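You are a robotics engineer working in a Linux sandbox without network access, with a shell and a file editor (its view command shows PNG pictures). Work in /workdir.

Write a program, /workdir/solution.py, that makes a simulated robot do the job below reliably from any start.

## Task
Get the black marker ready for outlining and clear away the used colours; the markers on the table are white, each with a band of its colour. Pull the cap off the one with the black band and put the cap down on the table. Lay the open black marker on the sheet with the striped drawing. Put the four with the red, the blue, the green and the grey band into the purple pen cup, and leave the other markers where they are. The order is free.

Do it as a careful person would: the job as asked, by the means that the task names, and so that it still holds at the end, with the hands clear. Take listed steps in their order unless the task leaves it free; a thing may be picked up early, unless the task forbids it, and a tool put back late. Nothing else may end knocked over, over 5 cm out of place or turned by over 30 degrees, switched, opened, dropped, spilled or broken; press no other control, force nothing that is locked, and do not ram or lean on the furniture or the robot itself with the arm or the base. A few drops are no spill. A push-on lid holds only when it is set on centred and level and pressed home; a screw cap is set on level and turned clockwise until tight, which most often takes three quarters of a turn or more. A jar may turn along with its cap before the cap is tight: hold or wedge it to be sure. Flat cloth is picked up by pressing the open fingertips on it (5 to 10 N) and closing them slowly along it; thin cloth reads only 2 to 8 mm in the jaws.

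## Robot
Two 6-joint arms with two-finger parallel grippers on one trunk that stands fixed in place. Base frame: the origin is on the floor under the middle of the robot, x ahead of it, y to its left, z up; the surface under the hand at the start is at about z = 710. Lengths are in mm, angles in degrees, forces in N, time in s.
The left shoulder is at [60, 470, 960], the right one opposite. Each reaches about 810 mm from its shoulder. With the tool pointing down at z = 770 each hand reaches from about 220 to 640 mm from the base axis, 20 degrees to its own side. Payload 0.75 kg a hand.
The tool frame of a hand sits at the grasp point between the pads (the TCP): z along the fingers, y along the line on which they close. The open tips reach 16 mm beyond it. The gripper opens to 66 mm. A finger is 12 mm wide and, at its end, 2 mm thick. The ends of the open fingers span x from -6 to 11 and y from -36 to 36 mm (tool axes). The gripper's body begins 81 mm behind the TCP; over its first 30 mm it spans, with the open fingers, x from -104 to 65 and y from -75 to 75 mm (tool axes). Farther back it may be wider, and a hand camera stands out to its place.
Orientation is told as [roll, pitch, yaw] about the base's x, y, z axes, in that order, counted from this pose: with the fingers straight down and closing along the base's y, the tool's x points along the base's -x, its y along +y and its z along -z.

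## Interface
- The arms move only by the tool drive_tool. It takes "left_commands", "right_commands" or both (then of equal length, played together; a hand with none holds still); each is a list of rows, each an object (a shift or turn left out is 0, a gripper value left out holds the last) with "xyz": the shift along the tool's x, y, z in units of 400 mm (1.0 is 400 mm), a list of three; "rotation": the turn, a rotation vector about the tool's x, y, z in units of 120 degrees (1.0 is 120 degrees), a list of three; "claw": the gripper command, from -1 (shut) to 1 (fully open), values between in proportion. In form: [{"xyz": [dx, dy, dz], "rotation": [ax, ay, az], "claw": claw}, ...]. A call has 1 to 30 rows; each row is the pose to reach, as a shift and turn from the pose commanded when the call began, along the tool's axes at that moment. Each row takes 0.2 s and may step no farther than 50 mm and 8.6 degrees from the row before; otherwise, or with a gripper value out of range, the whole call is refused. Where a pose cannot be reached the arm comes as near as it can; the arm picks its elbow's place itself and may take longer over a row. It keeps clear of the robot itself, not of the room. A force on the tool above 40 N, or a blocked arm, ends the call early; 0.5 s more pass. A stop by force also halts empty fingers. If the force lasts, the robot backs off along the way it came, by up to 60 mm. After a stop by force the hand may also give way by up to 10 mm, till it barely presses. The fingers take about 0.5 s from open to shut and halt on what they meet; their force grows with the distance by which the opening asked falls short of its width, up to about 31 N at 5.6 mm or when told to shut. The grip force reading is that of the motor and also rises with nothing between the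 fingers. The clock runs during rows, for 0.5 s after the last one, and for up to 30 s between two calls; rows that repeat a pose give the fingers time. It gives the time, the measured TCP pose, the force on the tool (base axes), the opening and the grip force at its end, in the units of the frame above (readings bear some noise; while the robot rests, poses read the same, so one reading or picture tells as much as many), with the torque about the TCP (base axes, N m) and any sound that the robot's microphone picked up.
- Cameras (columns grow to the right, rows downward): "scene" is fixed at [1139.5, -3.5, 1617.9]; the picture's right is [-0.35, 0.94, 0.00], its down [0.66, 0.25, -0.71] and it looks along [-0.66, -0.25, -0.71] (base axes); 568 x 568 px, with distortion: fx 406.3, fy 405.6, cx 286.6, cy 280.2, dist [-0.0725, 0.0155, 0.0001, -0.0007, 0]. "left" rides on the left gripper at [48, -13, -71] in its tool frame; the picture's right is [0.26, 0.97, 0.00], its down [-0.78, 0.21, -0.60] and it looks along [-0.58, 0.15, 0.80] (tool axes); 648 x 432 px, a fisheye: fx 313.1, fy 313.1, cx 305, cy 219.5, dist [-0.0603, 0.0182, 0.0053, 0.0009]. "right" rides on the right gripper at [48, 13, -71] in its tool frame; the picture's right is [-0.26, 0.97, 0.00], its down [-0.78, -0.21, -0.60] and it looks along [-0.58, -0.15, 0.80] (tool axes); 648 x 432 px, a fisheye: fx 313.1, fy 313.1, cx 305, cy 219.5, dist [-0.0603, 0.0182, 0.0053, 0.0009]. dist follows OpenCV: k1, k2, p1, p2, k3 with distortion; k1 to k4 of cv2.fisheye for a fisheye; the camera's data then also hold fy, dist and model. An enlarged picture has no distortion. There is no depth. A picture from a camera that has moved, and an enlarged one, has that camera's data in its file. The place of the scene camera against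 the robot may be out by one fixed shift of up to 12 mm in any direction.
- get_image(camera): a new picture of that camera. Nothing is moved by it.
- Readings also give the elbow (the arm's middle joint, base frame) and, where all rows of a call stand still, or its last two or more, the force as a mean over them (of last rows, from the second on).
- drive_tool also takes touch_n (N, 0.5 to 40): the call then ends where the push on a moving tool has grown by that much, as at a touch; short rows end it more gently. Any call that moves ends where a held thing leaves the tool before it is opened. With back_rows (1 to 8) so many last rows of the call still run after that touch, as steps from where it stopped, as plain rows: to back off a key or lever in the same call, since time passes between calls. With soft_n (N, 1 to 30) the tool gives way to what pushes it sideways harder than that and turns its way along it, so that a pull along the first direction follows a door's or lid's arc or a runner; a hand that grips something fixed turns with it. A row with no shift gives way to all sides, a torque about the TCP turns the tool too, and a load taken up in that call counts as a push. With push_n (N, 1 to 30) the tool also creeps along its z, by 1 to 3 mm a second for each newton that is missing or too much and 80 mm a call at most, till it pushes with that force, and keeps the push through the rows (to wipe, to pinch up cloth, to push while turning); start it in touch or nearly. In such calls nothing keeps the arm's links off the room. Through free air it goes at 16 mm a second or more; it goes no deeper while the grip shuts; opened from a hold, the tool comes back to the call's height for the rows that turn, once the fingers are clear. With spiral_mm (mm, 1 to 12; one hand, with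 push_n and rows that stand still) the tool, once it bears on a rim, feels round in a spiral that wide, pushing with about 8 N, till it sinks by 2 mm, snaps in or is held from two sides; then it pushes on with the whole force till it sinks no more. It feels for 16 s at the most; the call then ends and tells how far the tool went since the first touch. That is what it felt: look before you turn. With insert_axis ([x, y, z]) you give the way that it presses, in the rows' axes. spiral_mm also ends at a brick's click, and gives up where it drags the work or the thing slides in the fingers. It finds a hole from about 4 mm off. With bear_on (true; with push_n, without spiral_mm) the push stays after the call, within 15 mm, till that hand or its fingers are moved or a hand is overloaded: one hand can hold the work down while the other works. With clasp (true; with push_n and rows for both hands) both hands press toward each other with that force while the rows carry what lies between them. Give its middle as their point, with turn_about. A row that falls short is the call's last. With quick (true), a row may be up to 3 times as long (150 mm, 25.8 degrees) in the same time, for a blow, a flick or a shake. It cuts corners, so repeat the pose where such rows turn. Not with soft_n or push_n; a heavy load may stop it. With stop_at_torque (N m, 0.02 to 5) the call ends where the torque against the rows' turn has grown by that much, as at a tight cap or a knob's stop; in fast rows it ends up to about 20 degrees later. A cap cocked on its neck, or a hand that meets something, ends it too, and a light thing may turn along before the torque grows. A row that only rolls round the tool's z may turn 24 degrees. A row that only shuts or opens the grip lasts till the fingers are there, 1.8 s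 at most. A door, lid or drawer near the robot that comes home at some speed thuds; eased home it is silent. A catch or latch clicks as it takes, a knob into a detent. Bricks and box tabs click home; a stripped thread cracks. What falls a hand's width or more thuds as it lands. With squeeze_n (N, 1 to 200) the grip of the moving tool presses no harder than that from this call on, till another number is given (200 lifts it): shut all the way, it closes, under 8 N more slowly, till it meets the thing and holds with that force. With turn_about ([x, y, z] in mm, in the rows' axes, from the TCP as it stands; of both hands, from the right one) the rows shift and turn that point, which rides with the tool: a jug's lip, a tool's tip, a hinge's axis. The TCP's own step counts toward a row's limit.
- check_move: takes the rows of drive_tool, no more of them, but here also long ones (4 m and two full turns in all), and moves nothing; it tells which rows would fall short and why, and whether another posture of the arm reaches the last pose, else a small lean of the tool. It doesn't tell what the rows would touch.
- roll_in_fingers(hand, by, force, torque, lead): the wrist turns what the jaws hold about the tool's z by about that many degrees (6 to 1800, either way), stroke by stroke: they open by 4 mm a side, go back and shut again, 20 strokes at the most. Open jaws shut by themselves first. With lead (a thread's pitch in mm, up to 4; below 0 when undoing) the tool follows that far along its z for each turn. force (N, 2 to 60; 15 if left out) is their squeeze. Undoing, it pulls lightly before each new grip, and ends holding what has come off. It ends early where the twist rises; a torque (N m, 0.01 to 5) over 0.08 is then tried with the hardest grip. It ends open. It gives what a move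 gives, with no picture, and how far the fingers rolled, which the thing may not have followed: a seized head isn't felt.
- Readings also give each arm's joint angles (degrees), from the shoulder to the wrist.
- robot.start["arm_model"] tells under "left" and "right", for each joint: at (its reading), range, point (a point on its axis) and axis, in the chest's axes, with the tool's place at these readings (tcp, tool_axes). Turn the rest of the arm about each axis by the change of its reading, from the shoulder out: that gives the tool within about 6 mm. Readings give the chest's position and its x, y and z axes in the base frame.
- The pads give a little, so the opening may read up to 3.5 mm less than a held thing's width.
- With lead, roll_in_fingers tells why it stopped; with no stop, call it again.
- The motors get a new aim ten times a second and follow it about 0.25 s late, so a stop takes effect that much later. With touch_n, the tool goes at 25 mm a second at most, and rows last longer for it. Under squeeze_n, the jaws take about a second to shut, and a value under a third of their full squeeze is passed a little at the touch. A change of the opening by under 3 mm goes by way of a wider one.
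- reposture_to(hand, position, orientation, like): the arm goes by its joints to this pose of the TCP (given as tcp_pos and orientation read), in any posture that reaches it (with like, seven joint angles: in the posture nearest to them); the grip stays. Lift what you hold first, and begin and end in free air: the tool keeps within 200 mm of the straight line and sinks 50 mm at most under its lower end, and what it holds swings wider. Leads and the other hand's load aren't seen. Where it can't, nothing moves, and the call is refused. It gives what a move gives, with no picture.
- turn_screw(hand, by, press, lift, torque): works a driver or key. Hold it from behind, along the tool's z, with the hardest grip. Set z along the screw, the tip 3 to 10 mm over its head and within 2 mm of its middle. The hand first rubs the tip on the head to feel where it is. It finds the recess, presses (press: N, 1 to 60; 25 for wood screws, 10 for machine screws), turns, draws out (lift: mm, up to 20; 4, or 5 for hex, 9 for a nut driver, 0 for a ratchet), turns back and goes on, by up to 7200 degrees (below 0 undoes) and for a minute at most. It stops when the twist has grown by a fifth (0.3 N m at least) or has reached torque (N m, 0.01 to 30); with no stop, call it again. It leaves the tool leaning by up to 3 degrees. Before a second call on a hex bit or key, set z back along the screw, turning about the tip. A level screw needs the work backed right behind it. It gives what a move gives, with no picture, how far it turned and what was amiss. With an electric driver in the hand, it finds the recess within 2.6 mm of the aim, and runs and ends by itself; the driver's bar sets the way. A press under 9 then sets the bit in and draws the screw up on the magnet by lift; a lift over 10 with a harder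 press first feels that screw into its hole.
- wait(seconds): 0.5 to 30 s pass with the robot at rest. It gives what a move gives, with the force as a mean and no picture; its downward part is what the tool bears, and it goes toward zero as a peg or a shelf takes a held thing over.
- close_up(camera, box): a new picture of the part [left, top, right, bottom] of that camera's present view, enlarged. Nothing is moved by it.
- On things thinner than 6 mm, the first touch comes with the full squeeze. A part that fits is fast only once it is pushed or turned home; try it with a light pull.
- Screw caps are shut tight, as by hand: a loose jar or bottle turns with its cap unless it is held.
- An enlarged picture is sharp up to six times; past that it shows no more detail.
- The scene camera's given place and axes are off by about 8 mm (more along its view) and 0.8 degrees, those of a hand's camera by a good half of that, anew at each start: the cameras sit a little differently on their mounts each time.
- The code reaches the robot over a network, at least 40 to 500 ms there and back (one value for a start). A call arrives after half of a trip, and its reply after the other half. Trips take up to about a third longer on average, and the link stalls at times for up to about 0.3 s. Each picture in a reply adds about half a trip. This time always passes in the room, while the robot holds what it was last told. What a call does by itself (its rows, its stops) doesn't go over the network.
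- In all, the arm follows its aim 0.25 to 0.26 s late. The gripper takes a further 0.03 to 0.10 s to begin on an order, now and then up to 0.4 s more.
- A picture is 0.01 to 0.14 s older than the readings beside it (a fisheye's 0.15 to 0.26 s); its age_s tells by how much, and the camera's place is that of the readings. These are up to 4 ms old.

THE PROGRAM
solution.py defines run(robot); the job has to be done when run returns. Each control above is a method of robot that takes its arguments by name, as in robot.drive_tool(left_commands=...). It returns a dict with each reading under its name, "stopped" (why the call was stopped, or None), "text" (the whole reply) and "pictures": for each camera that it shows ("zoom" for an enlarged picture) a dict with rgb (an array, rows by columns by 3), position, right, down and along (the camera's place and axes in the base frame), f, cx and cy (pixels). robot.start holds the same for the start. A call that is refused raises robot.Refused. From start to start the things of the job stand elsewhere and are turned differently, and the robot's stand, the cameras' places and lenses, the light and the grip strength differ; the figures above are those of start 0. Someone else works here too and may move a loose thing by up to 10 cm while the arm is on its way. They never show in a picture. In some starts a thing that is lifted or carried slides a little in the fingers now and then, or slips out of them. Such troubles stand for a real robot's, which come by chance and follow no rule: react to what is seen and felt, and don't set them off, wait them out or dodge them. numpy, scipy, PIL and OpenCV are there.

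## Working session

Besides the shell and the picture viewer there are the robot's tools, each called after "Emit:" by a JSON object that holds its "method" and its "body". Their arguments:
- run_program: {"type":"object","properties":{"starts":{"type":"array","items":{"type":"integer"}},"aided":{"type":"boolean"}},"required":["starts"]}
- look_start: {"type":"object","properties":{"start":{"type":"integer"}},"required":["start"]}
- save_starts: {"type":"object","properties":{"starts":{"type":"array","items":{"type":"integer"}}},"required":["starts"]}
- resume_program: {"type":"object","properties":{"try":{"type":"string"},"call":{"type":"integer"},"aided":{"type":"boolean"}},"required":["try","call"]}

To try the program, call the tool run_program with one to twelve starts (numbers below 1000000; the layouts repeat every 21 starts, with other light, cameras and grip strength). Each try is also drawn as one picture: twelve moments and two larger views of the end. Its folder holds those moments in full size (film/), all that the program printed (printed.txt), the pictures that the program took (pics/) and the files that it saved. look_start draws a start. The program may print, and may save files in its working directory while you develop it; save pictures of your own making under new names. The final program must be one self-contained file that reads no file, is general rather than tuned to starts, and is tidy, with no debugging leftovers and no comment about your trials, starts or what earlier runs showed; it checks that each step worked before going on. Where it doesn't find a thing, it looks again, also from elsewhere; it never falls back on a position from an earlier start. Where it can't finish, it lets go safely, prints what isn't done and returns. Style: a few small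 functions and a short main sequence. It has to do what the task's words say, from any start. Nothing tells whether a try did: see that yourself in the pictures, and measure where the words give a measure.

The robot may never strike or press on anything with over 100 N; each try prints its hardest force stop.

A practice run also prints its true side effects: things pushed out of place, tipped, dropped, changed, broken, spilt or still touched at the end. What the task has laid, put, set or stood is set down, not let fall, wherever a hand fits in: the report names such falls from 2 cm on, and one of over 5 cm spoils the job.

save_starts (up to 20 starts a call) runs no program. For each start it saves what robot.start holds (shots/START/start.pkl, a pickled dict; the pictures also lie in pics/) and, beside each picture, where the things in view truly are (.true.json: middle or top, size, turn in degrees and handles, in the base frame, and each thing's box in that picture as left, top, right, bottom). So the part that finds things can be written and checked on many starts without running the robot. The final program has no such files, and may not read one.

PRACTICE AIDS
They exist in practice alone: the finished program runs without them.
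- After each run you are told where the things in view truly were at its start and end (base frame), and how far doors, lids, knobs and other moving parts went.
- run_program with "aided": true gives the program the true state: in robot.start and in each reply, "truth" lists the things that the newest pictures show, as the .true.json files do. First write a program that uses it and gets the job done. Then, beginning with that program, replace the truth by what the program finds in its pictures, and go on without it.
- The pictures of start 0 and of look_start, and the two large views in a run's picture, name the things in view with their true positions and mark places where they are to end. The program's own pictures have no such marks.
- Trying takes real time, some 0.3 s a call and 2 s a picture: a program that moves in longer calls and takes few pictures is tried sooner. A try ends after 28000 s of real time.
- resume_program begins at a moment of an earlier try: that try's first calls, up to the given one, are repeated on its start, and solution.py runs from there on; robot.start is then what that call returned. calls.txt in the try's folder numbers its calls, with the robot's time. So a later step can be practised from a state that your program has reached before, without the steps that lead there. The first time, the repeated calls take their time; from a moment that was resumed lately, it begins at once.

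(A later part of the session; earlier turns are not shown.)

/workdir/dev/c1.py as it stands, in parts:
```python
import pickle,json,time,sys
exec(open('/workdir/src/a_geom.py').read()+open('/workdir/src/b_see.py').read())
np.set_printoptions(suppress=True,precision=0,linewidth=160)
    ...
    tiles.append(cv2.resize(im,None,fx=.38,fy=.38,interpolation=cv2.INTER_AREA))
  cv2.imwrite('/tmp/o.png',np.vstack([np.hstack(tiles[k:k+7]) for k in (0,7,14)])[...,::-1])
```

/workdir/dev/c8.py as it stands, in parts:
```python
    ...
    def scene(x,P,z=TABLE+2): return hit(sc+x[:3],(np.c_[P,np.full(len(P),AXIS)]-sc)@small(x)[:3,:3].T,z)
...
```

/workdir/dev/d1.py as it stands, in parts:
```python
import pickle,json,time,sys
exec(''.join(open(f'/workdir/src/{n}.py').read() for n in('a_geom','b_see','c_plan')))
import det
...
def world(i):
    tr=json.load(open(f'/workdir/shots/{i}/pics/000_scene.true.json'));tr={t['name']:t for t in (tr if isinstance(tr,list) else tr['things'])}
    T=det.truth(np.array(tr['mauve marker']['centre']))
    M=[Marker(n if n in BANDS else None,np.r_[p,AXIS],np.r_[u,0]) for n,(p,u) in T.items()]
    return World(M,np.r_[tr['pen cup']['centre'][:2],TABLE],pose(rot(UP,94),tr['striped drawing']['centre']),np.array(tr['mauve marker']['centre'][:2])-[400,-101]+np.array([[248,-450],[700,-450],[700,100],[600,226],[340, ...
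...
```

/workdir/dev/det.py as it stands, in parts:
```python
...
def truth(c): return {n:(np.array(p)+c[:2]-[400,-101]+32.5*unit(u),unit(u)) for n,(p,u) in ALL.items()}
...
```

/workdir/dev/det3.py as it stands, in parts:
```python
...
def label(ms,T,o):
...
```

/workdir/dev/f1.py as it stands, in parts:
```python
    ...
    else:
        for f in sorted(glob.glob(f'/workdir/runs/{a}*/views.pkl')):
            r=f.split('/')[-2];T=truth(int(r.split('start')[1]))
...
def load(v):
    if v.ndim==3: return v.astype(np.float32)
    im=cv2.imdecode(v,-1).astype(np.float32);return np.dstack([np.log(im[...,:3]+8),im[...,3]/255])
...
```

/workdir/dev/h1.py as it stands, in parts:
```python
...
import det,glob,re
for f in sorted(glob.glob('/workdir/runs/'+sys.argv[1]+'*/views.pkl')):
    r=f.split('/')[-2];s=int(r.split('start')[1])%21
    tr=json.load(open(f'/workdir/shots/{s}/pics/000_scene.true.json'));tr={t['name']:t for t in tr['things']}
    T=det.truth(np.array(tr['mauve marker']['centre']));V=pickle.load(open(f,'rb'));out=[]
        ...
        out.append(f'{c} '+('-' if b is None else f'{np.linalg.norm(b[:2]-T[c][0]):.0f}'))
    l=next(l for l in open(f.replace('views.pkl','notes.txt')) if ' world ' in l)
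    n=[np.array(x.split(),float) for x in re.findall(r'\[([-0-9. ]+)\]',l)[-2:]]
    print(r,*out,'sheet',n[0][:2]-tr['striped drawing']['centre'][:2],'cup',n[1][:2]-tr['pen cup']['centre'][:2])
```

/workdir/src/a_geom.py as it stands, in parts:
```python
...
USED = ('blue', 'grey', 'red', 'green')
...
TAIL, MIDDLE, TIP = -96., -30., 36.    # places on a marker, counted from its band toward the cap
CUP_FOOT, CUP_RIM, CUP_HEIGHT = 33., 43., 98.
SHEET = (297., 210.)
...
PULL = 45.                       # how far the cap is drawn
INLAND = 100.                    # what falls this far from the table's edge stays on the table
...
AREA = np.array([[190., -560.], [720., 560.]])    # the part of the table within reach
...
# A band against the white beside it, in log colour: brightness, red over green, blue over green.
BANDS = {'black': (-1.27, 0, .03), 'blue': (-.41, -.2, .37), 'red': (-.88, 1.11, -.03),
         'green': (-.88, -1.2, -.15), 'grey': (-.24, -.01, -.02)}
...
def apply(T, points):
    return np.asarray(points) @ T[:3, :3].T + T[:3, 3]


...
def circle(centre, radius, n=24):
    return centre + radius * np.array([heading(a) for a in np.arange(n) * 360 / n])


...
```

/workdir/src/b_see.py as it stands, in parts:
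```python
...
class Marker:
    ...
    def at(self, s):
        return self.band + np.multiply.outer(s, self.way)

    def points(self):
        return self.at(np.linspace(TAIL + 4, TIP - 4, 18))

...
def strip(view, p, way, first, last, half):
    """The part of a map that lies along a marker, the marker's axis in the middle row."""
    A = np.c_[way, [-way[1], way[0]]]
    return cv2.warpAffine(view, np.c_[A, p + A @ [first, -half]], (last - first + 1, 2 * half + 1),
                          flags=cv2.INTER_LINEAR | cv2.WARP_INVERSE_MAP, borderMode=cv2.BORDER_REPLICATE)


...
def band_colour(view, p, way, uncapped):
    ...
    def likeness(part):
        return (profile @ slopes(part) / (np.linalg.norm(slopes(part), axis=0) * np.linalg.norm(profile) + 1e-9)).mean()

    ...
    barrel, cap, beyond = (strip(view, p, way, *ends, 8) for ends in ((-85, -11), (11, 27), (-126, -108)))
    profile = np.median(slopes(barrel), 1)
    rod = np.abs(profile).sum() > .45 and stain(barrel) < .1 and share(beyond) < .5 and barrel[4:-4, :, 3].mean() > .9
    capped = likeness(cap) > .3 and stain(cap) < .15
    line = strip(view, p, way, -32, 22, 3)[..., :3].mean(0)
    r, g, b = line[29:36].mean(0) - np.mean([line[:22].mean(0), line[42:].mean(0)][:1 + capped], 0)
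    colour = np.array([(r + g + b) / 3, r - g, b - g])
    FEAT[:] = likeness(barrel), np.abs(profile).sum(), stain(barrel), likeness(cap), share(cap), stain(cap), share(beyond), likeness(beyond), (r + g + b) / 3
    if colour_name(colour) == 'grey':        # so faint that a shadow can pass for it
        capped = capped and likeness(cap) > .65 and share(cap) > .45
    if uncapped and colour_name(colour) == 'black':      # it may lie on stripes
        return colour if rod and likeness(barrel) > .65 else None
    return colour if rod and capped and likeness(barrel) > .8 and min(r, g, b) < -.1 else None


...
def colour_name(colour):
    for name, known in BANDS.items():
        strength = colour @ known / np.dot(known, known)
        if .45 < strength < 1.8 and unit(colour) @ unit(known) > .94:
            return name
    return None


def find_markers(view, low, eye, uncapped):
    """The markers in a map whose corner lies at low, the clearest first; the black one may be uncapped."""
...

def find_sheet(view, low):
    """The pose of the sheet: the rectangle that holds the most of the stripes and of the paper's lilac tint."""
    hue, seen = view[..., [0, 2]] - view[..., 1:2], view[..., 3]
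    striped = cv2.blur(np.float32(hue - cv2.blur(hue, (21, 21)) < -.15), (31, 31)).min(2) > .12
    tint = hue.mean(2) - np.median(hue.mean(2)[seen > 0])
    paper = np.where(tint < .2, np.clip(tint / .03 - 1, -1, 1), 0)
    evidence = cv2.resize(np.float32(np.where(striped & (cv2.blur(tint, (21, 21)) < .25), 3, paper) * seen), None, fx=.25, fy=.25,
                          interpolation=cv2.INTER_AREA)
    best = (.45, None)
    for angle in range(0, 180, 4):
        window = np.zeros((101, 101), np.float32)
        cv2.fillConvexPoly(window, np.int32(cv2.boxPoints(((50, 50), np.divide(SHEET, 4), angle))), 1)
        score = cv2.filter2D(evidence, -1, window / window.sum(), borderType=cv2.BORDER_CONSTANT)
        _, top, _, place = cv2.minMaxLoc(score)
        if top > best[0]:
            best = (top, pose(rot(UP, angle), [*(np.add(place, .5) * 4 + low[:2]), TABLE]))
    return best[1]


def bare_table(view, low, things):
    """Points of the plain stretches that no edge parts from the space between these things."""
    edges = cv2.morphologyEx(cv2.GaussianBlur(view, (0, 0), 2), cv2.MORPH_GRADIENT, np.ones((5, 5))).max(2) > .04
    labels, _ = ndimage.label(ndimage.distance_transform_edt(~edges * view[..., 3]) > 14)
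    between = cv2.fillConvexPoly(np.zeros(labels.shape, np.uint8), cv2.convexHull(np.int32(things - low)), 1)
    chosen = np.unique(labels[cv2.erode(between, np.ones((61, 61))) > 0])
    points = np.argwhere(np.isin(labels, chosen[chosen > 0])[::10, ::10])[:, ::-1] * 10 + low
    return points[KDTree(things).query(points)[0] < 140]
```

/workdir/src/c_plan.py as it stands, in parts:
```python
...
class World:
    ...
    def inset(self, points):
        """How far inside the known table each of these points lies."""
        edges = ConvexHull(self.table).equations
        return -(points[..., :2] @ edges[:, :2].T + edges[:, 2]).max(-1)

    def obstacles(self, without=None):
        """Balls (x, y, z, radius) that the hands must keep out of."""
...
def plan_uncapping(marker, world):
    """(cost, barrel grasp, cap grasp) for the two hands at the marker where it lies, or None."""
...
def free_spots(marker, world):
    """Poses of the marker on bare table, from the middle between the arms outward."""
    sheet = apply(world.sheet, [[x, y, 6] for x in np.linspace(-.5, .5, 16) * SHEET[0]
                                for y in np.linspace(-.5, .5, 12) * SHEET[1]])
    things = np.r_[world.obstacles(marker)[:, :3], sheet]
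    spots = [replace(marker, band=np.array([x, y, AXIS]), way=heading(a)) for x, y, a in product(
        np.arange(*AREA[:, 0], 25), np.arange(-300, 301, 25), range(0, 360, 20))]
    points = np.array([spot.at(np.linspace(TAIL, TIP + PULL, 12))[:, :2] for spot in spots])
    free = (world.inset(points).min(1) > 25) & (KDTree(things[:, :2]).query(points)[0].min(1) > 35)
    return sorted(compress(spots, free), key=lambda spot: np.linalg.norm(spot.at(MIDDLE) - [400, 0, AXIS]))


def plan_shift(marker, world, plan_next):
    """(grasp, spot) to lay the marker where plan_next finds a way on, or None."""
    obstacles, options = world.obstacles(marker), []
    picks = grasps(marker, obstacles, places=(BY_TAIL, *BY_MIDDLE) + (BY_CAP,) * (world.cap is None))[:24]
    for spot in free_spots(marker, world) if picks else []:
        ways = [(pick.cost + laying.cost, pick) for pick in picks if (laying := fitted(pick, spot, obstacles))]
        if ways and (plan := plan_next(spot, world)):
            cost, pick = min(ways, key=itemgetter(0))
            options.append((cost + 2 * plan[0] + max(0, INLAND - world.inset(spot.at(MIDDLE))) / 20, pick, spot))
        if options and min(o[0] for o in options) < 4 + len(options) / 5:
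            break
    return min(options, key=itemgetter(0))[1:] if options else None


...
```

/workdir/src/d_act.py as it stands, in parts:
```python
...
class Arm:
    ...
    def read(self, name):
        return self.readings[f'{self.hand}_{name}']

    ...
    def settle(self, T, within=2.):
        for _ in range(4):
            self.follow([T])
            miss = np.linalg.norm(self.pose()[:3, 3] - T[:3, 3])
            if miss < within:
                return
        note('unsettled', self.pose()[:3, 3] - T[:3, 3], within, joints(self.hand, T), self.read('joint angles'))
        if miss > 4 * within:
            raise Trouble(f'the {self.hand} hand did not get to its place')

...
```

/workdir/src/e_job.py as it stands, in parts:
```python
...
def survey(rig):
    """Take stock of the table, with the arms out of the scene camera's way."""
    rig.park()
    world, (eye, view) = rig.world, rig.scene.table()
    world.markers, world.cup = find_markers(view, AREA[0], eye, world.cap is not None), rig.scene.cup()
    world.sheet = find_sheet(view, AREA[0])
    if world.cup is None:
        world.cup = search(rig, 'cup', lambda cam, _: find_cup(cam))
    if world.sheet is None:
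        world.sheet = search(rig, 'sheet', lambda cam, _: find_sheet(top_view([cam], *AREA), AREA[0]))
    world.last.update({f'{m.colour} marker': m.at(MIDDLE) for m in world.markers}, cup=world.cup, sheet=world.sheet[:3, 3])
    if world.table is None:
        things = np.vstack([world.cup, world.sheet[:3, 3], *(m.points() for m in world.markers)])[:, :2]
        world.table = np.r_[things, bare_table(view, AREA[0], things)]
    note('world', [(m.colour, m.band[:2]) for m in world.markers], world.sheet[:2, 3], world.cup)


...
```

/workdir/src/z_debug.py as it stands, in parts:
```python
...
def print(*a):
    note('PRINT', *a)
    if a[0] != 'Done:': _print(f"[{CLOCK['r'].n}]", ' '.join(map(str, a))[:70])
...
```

View /tmp/v.png

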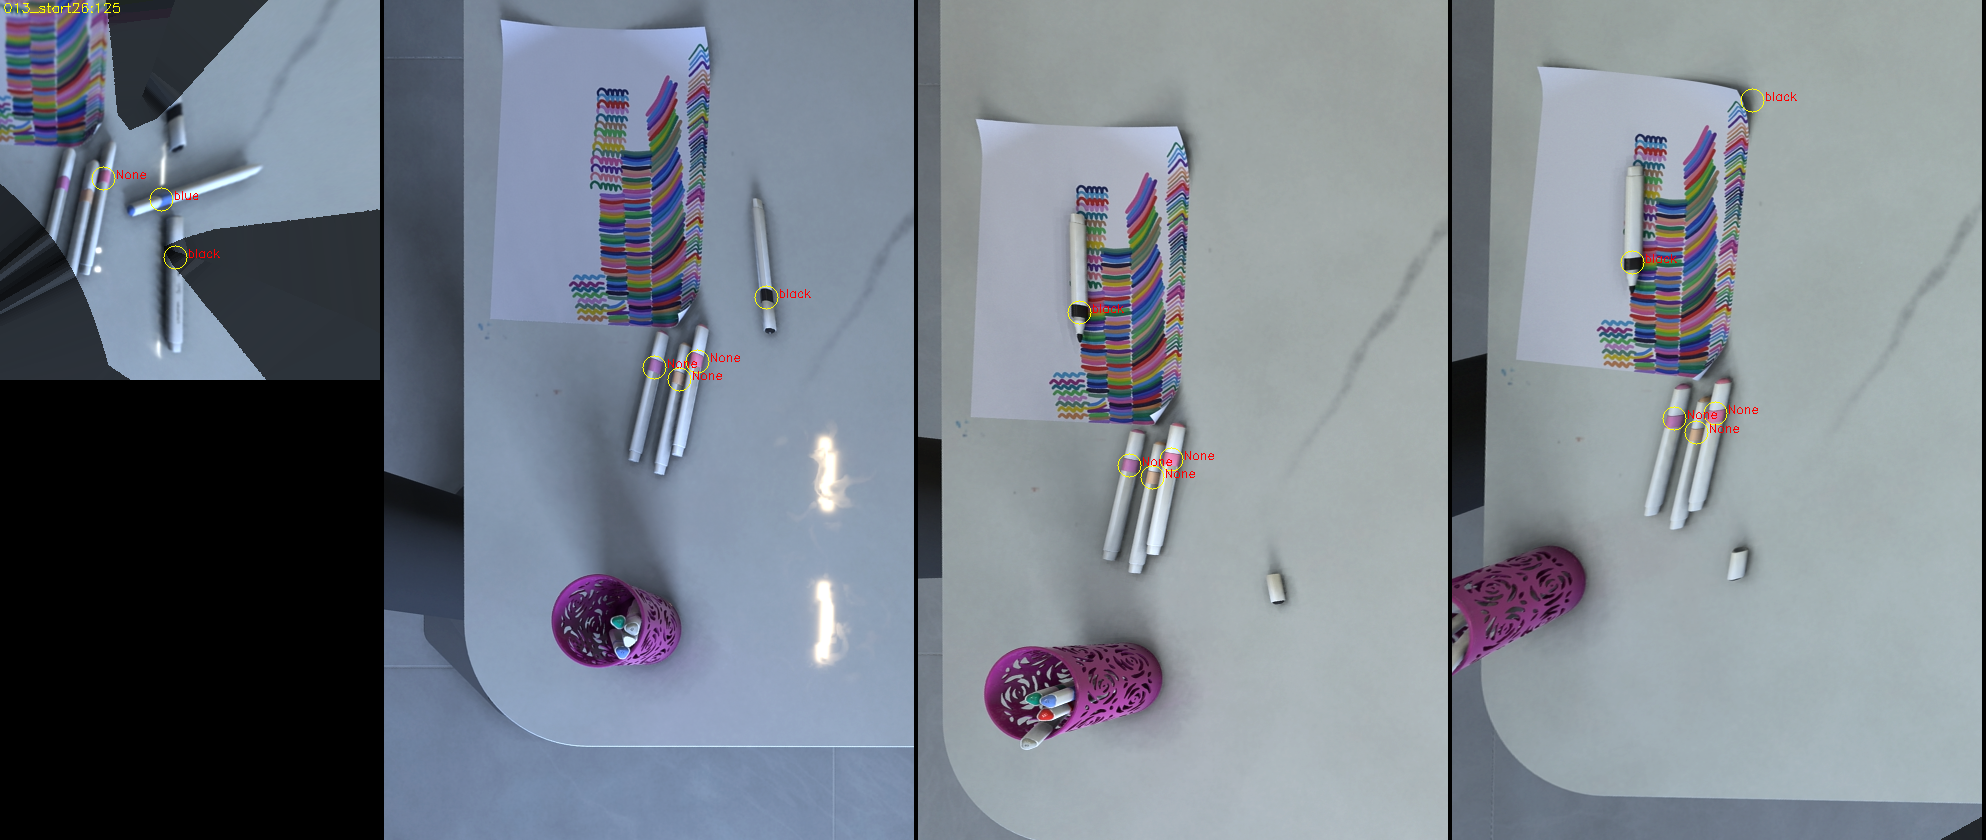

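```bash
cd /workdir; cat > dev/h2.py <<'EOF'
from c1 import *
import glob,re
tiles=[]
for f in sorted(glob.glob('/workdir/runs/01[1-9]*/views.pkl'))[-int(sys.argv[1]):]:
    r=f.split('/')[-2];n,png,low,eye,ms,_=[v for v in pickle.load(open(f,'rb')) if v[3][2]>1300][int(sys.argv[2])]
    im=cv2.imdecode(png,-1).astype(np.float32);v=np.dstack([np.log(im[...,:3]+8),im[...,3]/255])
    l=next(l for l in open(f.replace('views.pkl','notes.txt')) if ' world ' in l)
    sh,cup=[np.array(x.split(),float)[:2] for x in re.findall(r'\[([-0-9. ]+)\]',l)[-2:]]
    things=np.vstack([cup,sh,*(Marker(c,b,w).points()[:,:2] for c,b,w in ms)])
    P=bare_table(v,low,things);rgb=np.ascontiguousarray(np.uint8(np.clip(im[...,:3]*180/np.percentile(im[...,:3],90),0,255))[...,::-1])
    for p in P: cv2.circle(rgb,tuple(np.int32(p-low).tolist()),3,(0,200,0),-1)
    cv2.polylines(rgb,[cv2.convexHull(np.int32(np.r_[P,things]-low))],True,(0,0,255),4);cv2.putText(rgb,r[9:],(5,40),0,1.5,(0,255,255),3)
    tiles.append(cv2.resize(rgb[:1000],None,fx=.4,fy=.4,interpolation=cv2.INTER_AREA))
tiles+=[tiles[0]*0]*(-len(tiles)%7)
cv2.imwrite('/tmp/o.png',np.vstack([np.hstack(tiles[k:k+7]) for k in range(0,len(tiles),7)]))
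EOF
cd dev; python3 h2.py 14 0
```

```text
(no output)
```

View /tmp/o.png

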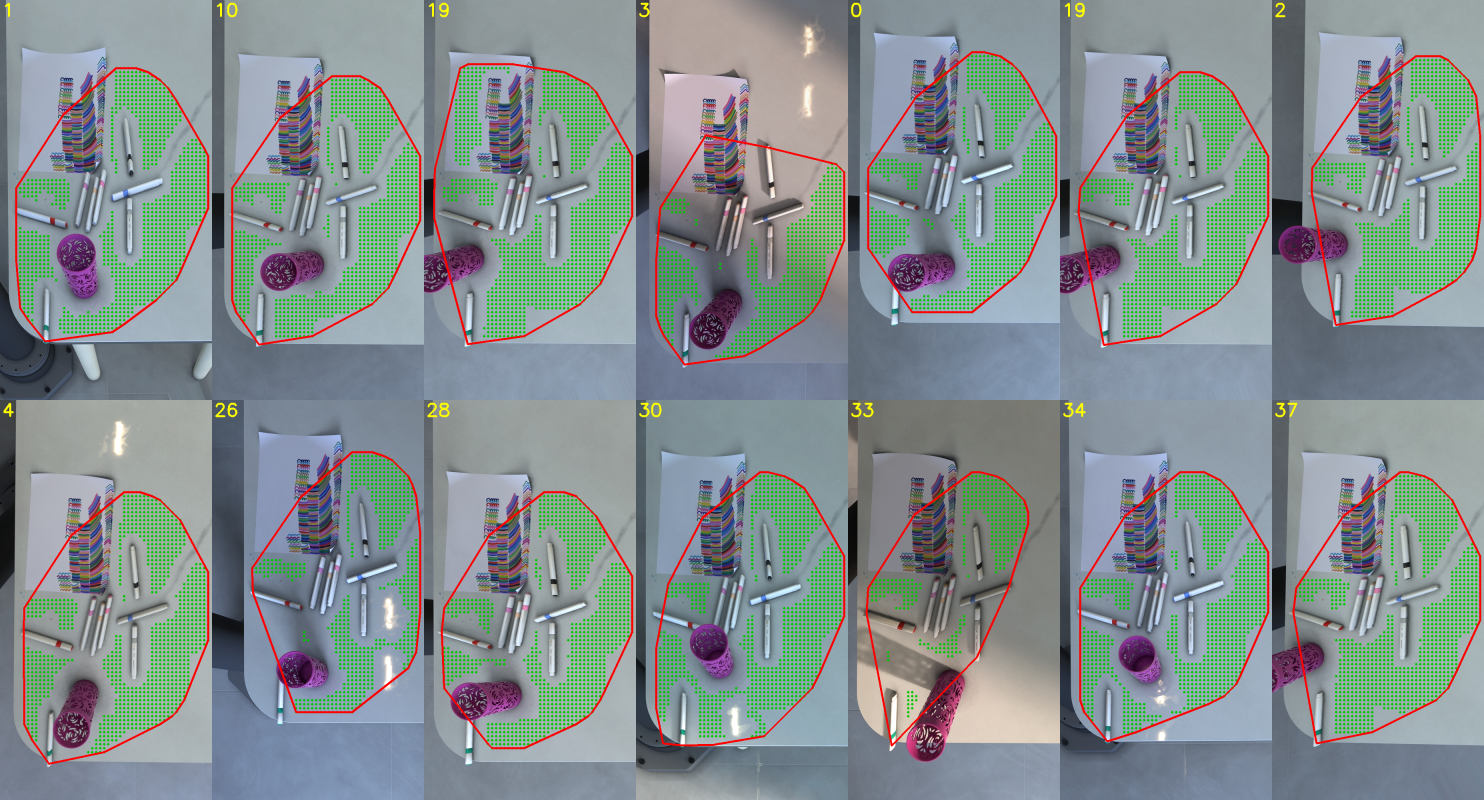

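```bash
cd /workdir; python3 - <<'EOF'
def sub(f,a,b,n=1):
    s=open(f).read(); assert s.count(a)==n,(f,a,s.count(a)); open(f,'w').write(s.replace(a,b))
B,C,D,E='src/b_see.py','src/c_plan.py','src/d_act.py','src/e_job.py'
sub(B,'''    edges = cv2.morphologyEx(cv2.GaussianBlur(view, (0, 0), 2), cv2.MORPH_GRADIENT, np.ones((5, 5))).max(2) > .04
''','''    sharp = cv2.GaussianBlur(view, (0, 0), 2) - cv2.GaussianBlur(view, (0, 0), 6)      # soft shadows drop out
    edges = cv2.morphologyEx(sharp, cv2.MORPH_GRADIENT, np.ones((5, 5))).max(2) > .02
''')
sub(B,"query(points)[0] < 140]","query(points)[0] < 160]")
EOF
cd dev; python3 h2.py 14 0
```

```text
(no output)
```

View /tmp/o.png

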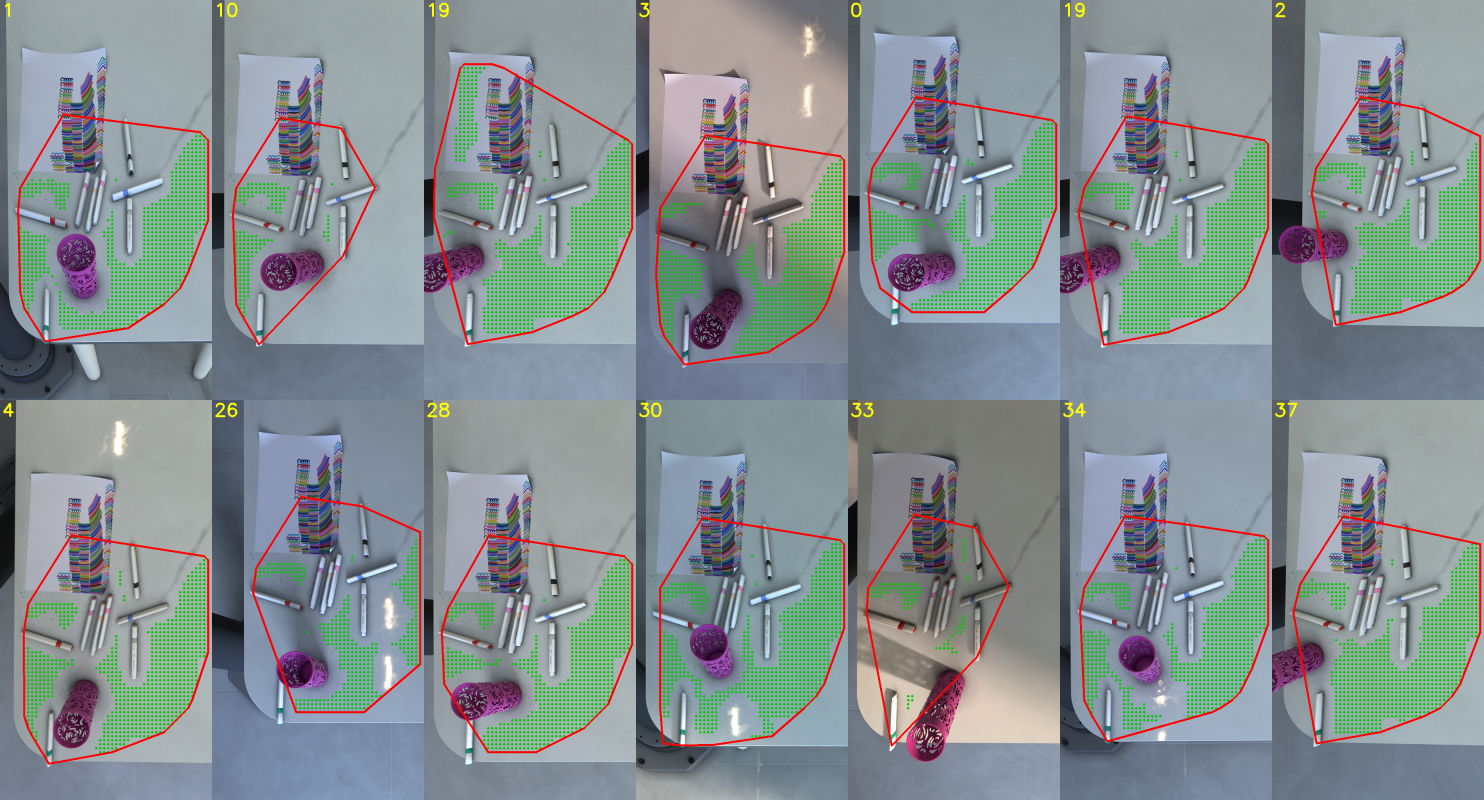

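```bash
cd /workdir; python3 - <<'EOF'
def sub(f,a,b,n=1):
    s=open(f).read(); assert s.count(a)==n,(f,a,s.count(a)); open(f,'w').write(s.replace(a,b))
B,C,D,E='src/b_see.py','src/c_plan.py','src/d_act.py','src/e_job.py'
sub(B,'''    sharp = cv2.GaussianBlur(view, (0, 0), 2) - cv2.GaussianBlur(view, (0, 0), 6)      # soft shadows drop out
    edges = cv2.morphologyEx(sharp, cv2.MORPH_GRADIENT, np.ones((5, 5))).max(2) > .02
    labels, _ = ndimage.label(ndimage.distance_transform_edt(~edges * view[..., 3]) > 14)
''','''    edges = cv2.morphologyEx(cv2.GaussianBlur(view, (0, 0), 1.5), cv2.MORPH_GRADIENT, np.ones((3, 3))).max(2) > .03
    labels, _ = ndimage.label(ndimage.distance_transform_edt(~edges * view[..., 3]) > 12)
''')
sub(B,'np.ones((61, 61))','np.ones((41, 41))')
sub(E,'''    if world.table is None:
        things = np.vstack([world.cup, world.sheet[:3, 3], *(m.points() for m in world.markers)])[:, :2]
        world.table = np.r_[things, bare_table(view, AREA[0], things)]
''','''    things = np.vstack([*world.last.values(), *(m.points() for m in world.markers), sheet_points(world.sheet, .8)])
    world.table = np.r_[things[:, :2], bare_table(view, AREA[0], things[:, :2])]
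''')
sub(B,'''def bare_table(''','''def sheet_points(sheet, share=1.):
    """A grid over this share of the sheet's length and width."""
    return apply(sheet, [[x * SHEET[0], y * SHEET[1], 6] for x, y in product(np.linspace(-.5, .5, 16) * share, repeat=2)])


def bare_table(''')
sub(C,'''    sheet = apply(world.sheet, [[x, y, 6] for x in np.linspace(-.5, .5, 16) * SHEET[0]
                                for y in np.linspace(-.5, .5, 12) * SHEET[1]])
    things = np.r_[world.obstacles(marker)[:, :3], sheet]
''','''    things = np.r_[world.obstacles(marker)[:, :3], sheet_points(world.sheet, .95)]
''')
sub(C,"free = (world.inset(points).min(1) > 25) & (KDTree(things[:, :2]).query(points)[0].min(1) > 35)","free = (world.inset(points).min(1) > 15) & (KDTree(things[:, :2]).query(points)[0].min(1) > 28)")
EOF
cat > dev/h2.py <<'EOF'
import pickle,json,time,sys
exec(''.join(open(f'/workdir/src/{n}.py').read() for n in('a_geom','b_see','c_plan')))
import glob,re
from multiprocessing import Pool
np.set_printoptions(suppress=True,precision=0,linewidth=160)
def job(f):
    r=f.split('/')[-2];V=pickle.load(open(f,'rb'));S=[v for v in V if v[3][2]>1300]
    k=0 if sys.argv[2]=='first' else next((i for i,v in enumerate(S) if i>6 and not any(c in USED for c,b,w in v[4])),0)
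    n,png,low,eye,ms,_=S[k]
    im=cv2.imdecode(png,-1).astype(np.float32);v=np.dstack([np.log(im[...,:3]+8),im[...,3]/255])
    l=next(l for l in open(f.replace('views.pkl','notes.txt')) if ' world ' in l)
    cup=np.array(re.findall(r'\[([-0-9. ]+)\]',l)[-1].split(),float);sheet=find_sheet(v,low)
    last={c:Marker(c,b,w).at(-30) for x in S[:k+1] for c,b,w in x[4] if c};M=[Marker(c,b,w) for c,b,w in ms]
    things=np.vstack([cup,*last.values(),*(m.points() for m in M),sheet_points(sheet,.8)])[:,:2]
    P=bare_table(v,low,things);rgb=np.ascontiguousarray(np.uint8(np.clip(im[...,:3]*180/np.percentile(im[...,:3],90),0,255))[...,::-1])
    for p in P: cv2.circle(rgb,tuple(np.int32(p-low).tolist()),2,(0,200,0),-1)
    cv2.polylines(rgb,[cv2.convexHull(np.int32(np.r_[P,things]-low))],True,(0,0,255),4);cv2.putText(rgb,r[9:],(5,40),0,1.5,(0,255,255),3)
    if k:
        w=World(M,cup,sheet,np.r_[P,things]);m=next(m for m in M if m.colour=='black');t=time.time();s=plan_shift(m,w,plan_uncapping)
        if s: cv2.line(rgb,*[tuple(np.int32(s[1].at(a)[:2]-low).tolist()) for a in(TAIL,TIP+PULL)],(255,0,0),12)
        print(r,s and (s[1].band[:2],round(plan_uncapping(s[1],w)[0],1)),round(time.time()-t))
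    return cv2.resize(rgb[:1000],None,fx=.4,fy=.4,interpolation=cv2.INTER_AREA)
tiles=Pool(2).map(job,sorted(glob.glob('/workdir/runs/01[1-9]*/views.pkl'))[-int(sys.argv[1]):])
tiles+=[tiles[0]*0]*(-len(tiles)%7)
cv2.imwrite('/tmp/o.png',np.vstack([np.hstack(tiles[k:k+7]) for k in range(0,len(tiles),7)]))
EOF
cd dev; python3 h2.py 14 black
```

```text
011_start19 (array([490.,   0.]), np.float64(2.0)) 2
011_start3 (array([290.,  75.]), np.float64(2.9)) 3
012_start0 (array([315., 100.]), np.float64(1.9)) 2
012_start19 (array([490.,   0.]), np.float64(2.0)) 1
013_start26 (array([340., -50.]), np.float64(1.7)) 2
013_start28 (array([265., 150.]), 3.6) 6
013_start30 (array([290., 125.]), np.float64(1.7)) 3
013_start33 (array([315.,   0.]), np.float64(2.5)) 1
011_start1 (array([290., 150.]), np.float64(3.0)) 5
011_start10 (array([315., 100.]), np.float64(1.9)) 1
012_start2 (array([490., 100.]), np.float64(3.1)) 8
012_start4 (array([290., 200.]), np.float64(2.6)) 5
013_start34 (array([290., 125.]), np.float64(1.8)) 3
013_start37 (array([490.,   0.]), np.float64(2.5)) 2
```

View /tmp/o.png

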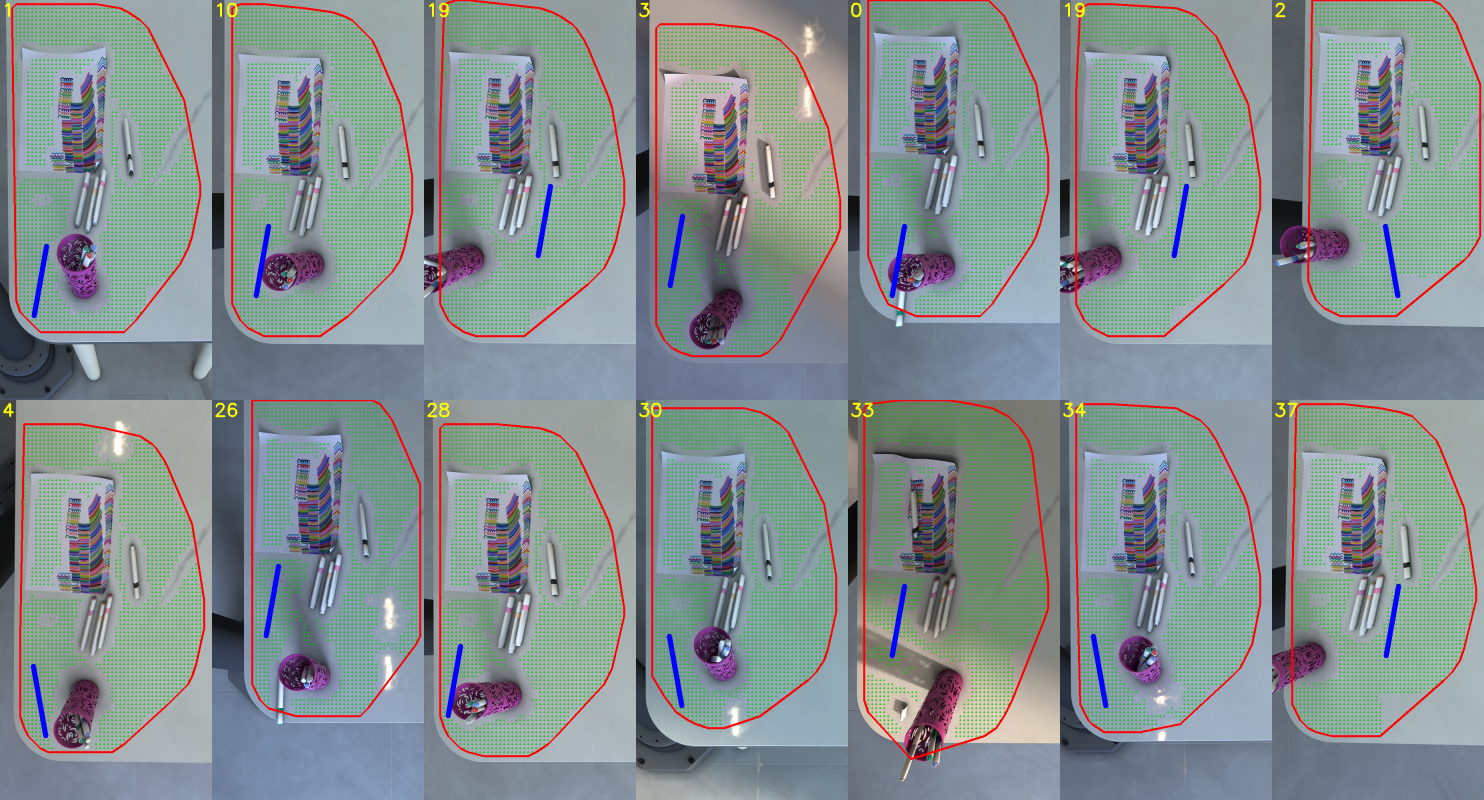

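```bash
cd /workdir; python3 - <<'EOF'
def sub(f,a,b,n=1):
    s=open(f).read(); assert s.count(a)==n,(f,a,s.count(a)); open(f,'w').write(s.replace(a,b))
B,C,D,E='src/b_see.py','src/c_plan.py','src/d_act.py','src/e_job.py'
sub(C,'''            options.append((cost + 2 * plan[0] + max(0, INLAND - world.inset(spot.at(MIDDLE))) / 20, pick, spot))
''','''            near_edge = max(0, 60 - world.inset(spot.at([TAIL, TIP + PULL])).min()) / 8
            options.append((cost + 2 * plan[0] + near_edge, pick, spot))
''')
EOF
cat > dev/h3.py <<'EOF'
# coloured finds that lie neither at the layout's place nor at a planned spot
from c1 import *
import det,glob,re,os
from multiprocessing import Pool
np.set_printoptions(suppress=True,precision=2,linewidth=200)
def job(f):
    cv2.setNumThreads(1)
    r=f.split('/')[-2];s=int(r.split('start')[1])%21;out=[]
    tr=json.load(open(f'/workdir/shots/{s}/pics/000_scene.true.json'));tr={t['name']:t for t in tr['things']}
    T=det.truth(np.array(tr['mauve marker']['centre']));ok=[(c,p) for c,(p,u) in T.items()]
    for c,p in re.findall(r"shift Marker\(colour='(\w+)', band=\(\[([^\]]*)\]",open(f.replace('views.pkl','notes.txt')).read()): ok.append((c,np.array(p.split(','),float)[:2]))
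    seen=[]
    for n,png,low,eye,ms,unc in pickle.load(open(f,'rb')):
        for c,b,w in ms:
            if c and not any(c==k and np.linalg.norm(b[:2]-p)<20 for k,p in ok+seen):
                seen.append((c,b[:2]));im=cv2.imdecode(png,-1).astype(np.float32);v=np.dstack([np.log(im[...,:3]+8),im[...,3]/255])
                M=[m for m in find_markers(v,low,eye,unc) if m.colour==c];i=next((i for i,m in enumerate(M) if np.linalg.norm(m.band-b)<8),None)
                if i is None: continue
                t=np.exp(strip(v,b[:2]-low,w[:2],-125,55,22)[...,:3])-8;t=cv2.resize(np.uint8(np.clip(t*190/np.percentile(t,95),0,255)),None,fx=2,fy=2)
                cv2.putText(t,f"{r[1:3]}_{r[9:]}:{n}{'S' if eye[2]>1300 else 'H'} {c} #{i}/{len(M)}",(2,10),0,.42,(255,255,0),1);cv2.putText(t,' '.join(f'{x:.2f}' for x in M[i].feat),(2,86),0,.4,(255,255,0),1);out.append(t)
    return out
tiles=sum(Pool(2).map(job,sorted(sum((glob.glob(f'/workdir/runs/{a}*/views.pkl') for a in sys.argv[1:]),[]))),[])
tiles+=[tiles[0]*0]*(-len(tiles)%4)
cv2.imwrite('/tmp/o.png',np.vstack([np.hstack(tiles[k:k+4]) for k in range(0,len(tiles),4)])[...,::-1])
EOF
cd dev; time python3 h3.py 011 012 013
```

```text
real	0m47.395s
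user	1m27.127s
sys	0m2.423s
```

View /tmp/o.png

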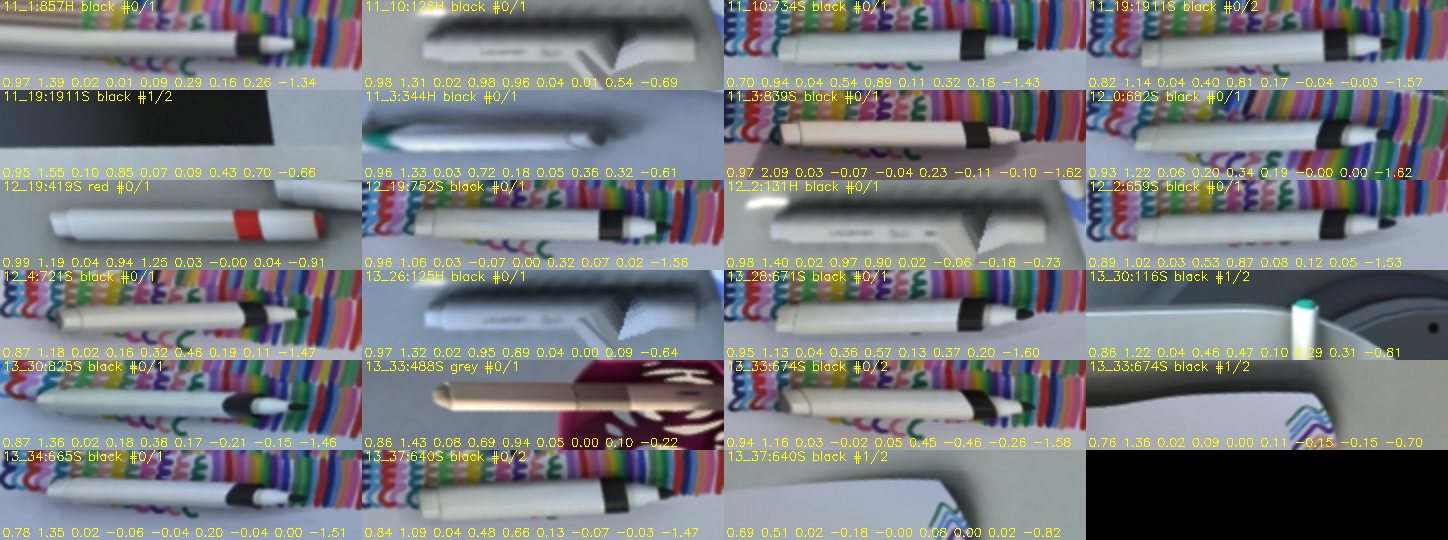

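```bash
cd /workdir/dev; time python3 f1.py old 011 012 013; python3 - <<'EOF'
import pickle,numpy as np
R=pickle.load(open('/tmp/R.pkl','rb'))
for c in('black','grey'):
  for k in('scene','plain','hover'):
    x=np.array([r[4][-1] for r in R if r[0]=='ok' and r[1]==k and r[2]==c])
    if len(x): print(c,k,len(x),np.percentile(x,[0,1,5,50,95,99,100]).round(2))
EOF
```

```text
scene [(('false', 'black'), 37), (('false', 'green'), 1), (('false', 'grey'), 5), (('false', 'red'), 4), (('false', None), 3), (('miss', 'green'), 3), (('miss', 'peach'), 8), (('ok', ''), 984)]
plain [(('false', 'grey'), 1), (('miss', 'red'), 1), (('ok', ''), 304)]
hover [(('false', 'black'), 28), (('false', 'green'), 1), (('false', 'grey'), 2), (('false', 'red'), 4), (('false', None), 2), (('ok', ''), 264), (('wrong', 'grey'), 4)]
black scene 164 [-1.61 -1.58 -1.58 -1.48 -1.33 -1.33 -1.32]
black plain 39 [-1.57 -1.56 -1.51 -1.41 -1.33 -1.33 -1.32]
black hover 23 [-1.48 -1.47 -1.47 -1.41 -1.34 -1.34 -1.34]
grey scene 52 [-0.3  -0.3  -0.29 -0.24 -0.18 -0.18 -0.18]
grey plain 41 [-0.31 -0.3  -0.3  -0.26 -0.2  -0.18 -0.18]
grey hover 40 [-0.34 -0.32 -0.3  -0.22 -0.16 -0.14 -0.13]
real	9m31.894s
user	17m54.503s
sys	0m20.040s
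```

```bash
cd /workdir; python3 - <<'EOF'
def sub(f,a,b,n=1):
    s=open(f).read(); assert s.count(a)==n,(f,a,s.count(a)); open(f,'w').write(s.replace(a,b))
A,B,C,D,E='src/a_geom.py','src/b_see.py','src/c_plan.py','src/d_act.py','src/e_job.py'
sub(A,"'black': (-1.27, 0, .03)","'black': (-1.45, 0, .03)")
sub(B,"if .45 < strength < 1.8 and","if (.7 if name == 'black' else .45) < strength < 1.8 and")
sub(B,"""    if colour_name(colour) == 'grey':        # so faint that a shadow can pass for it
""","""    name = colour_name(colour)
    if name == 'grey':                       # so faint that a shadow can pass for it
""")
sub(B,"""    if uncapped and colour_name(colour) == 'black':      # it may lie on stripes
        return colour if rod and likeness(barrel) > .65 else None
    return colour if rod and capped and likeness(barrel) > .8 and min(r, g, b) < -.1 else None
""","""    if uncapped and name == 'black':         # it may lie on stripes
        return colour if rod and likeness(barrel) > .65 else None
    banded = min(r, g, b) < -.1 and (name or np.ptp([r, g, b]) > .15)
    return colour if rod and capped and banded and likeness(barrel) > .8 else None
""")
sub(B,'''def find_sheet(''','''def in_line_with_cup(point, eye, cup):
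    """Whether what seems to lie at this point may stand in the cup instead."""
    ray = point + np.outer(np.arange(40, 111, 10), (eye - point) / (eye - point)[2])
    return np.linalg.norm((ray - cup)[:, :2], axis=1).min() < CUP_RIM + 8


def find_sheet(''')
sub(D,"if miss > 4 * within:","if miss > 20:")
sub(E,"""    world.markers, world.cup = find_markers(view, AREA[0], eye, world.cap is not None), rig.scene.cup()
    world.sheet = find_sheet(view, AREA[0])
""","""    world.cup, world.sheet = rig.scene.cup(), find_sheet(view, AREA[0])
""")
sub(E,"""    world.last.update(""","""    world.markers = [m for m in find_markers(view, AREA[0], eye, world.cap is not None)
                     if not in_line_with_cup(m.band, eye, world.cup)]
    world.last.update(""")
EOF
./build.sh; cd dev; python3 f1.py 013
```

```text
scene [(('false', 'black'), 10), (('false', 'green'), 1), (('false', 'grey'), 3), (('false', 'red'), 1), (('ok', ''), 379)]
plain []
hover [(('false', 'black'), 10), (('false', 'green'), 1), (('false', 'red'), 1), (('ok', ''), 60)]
```

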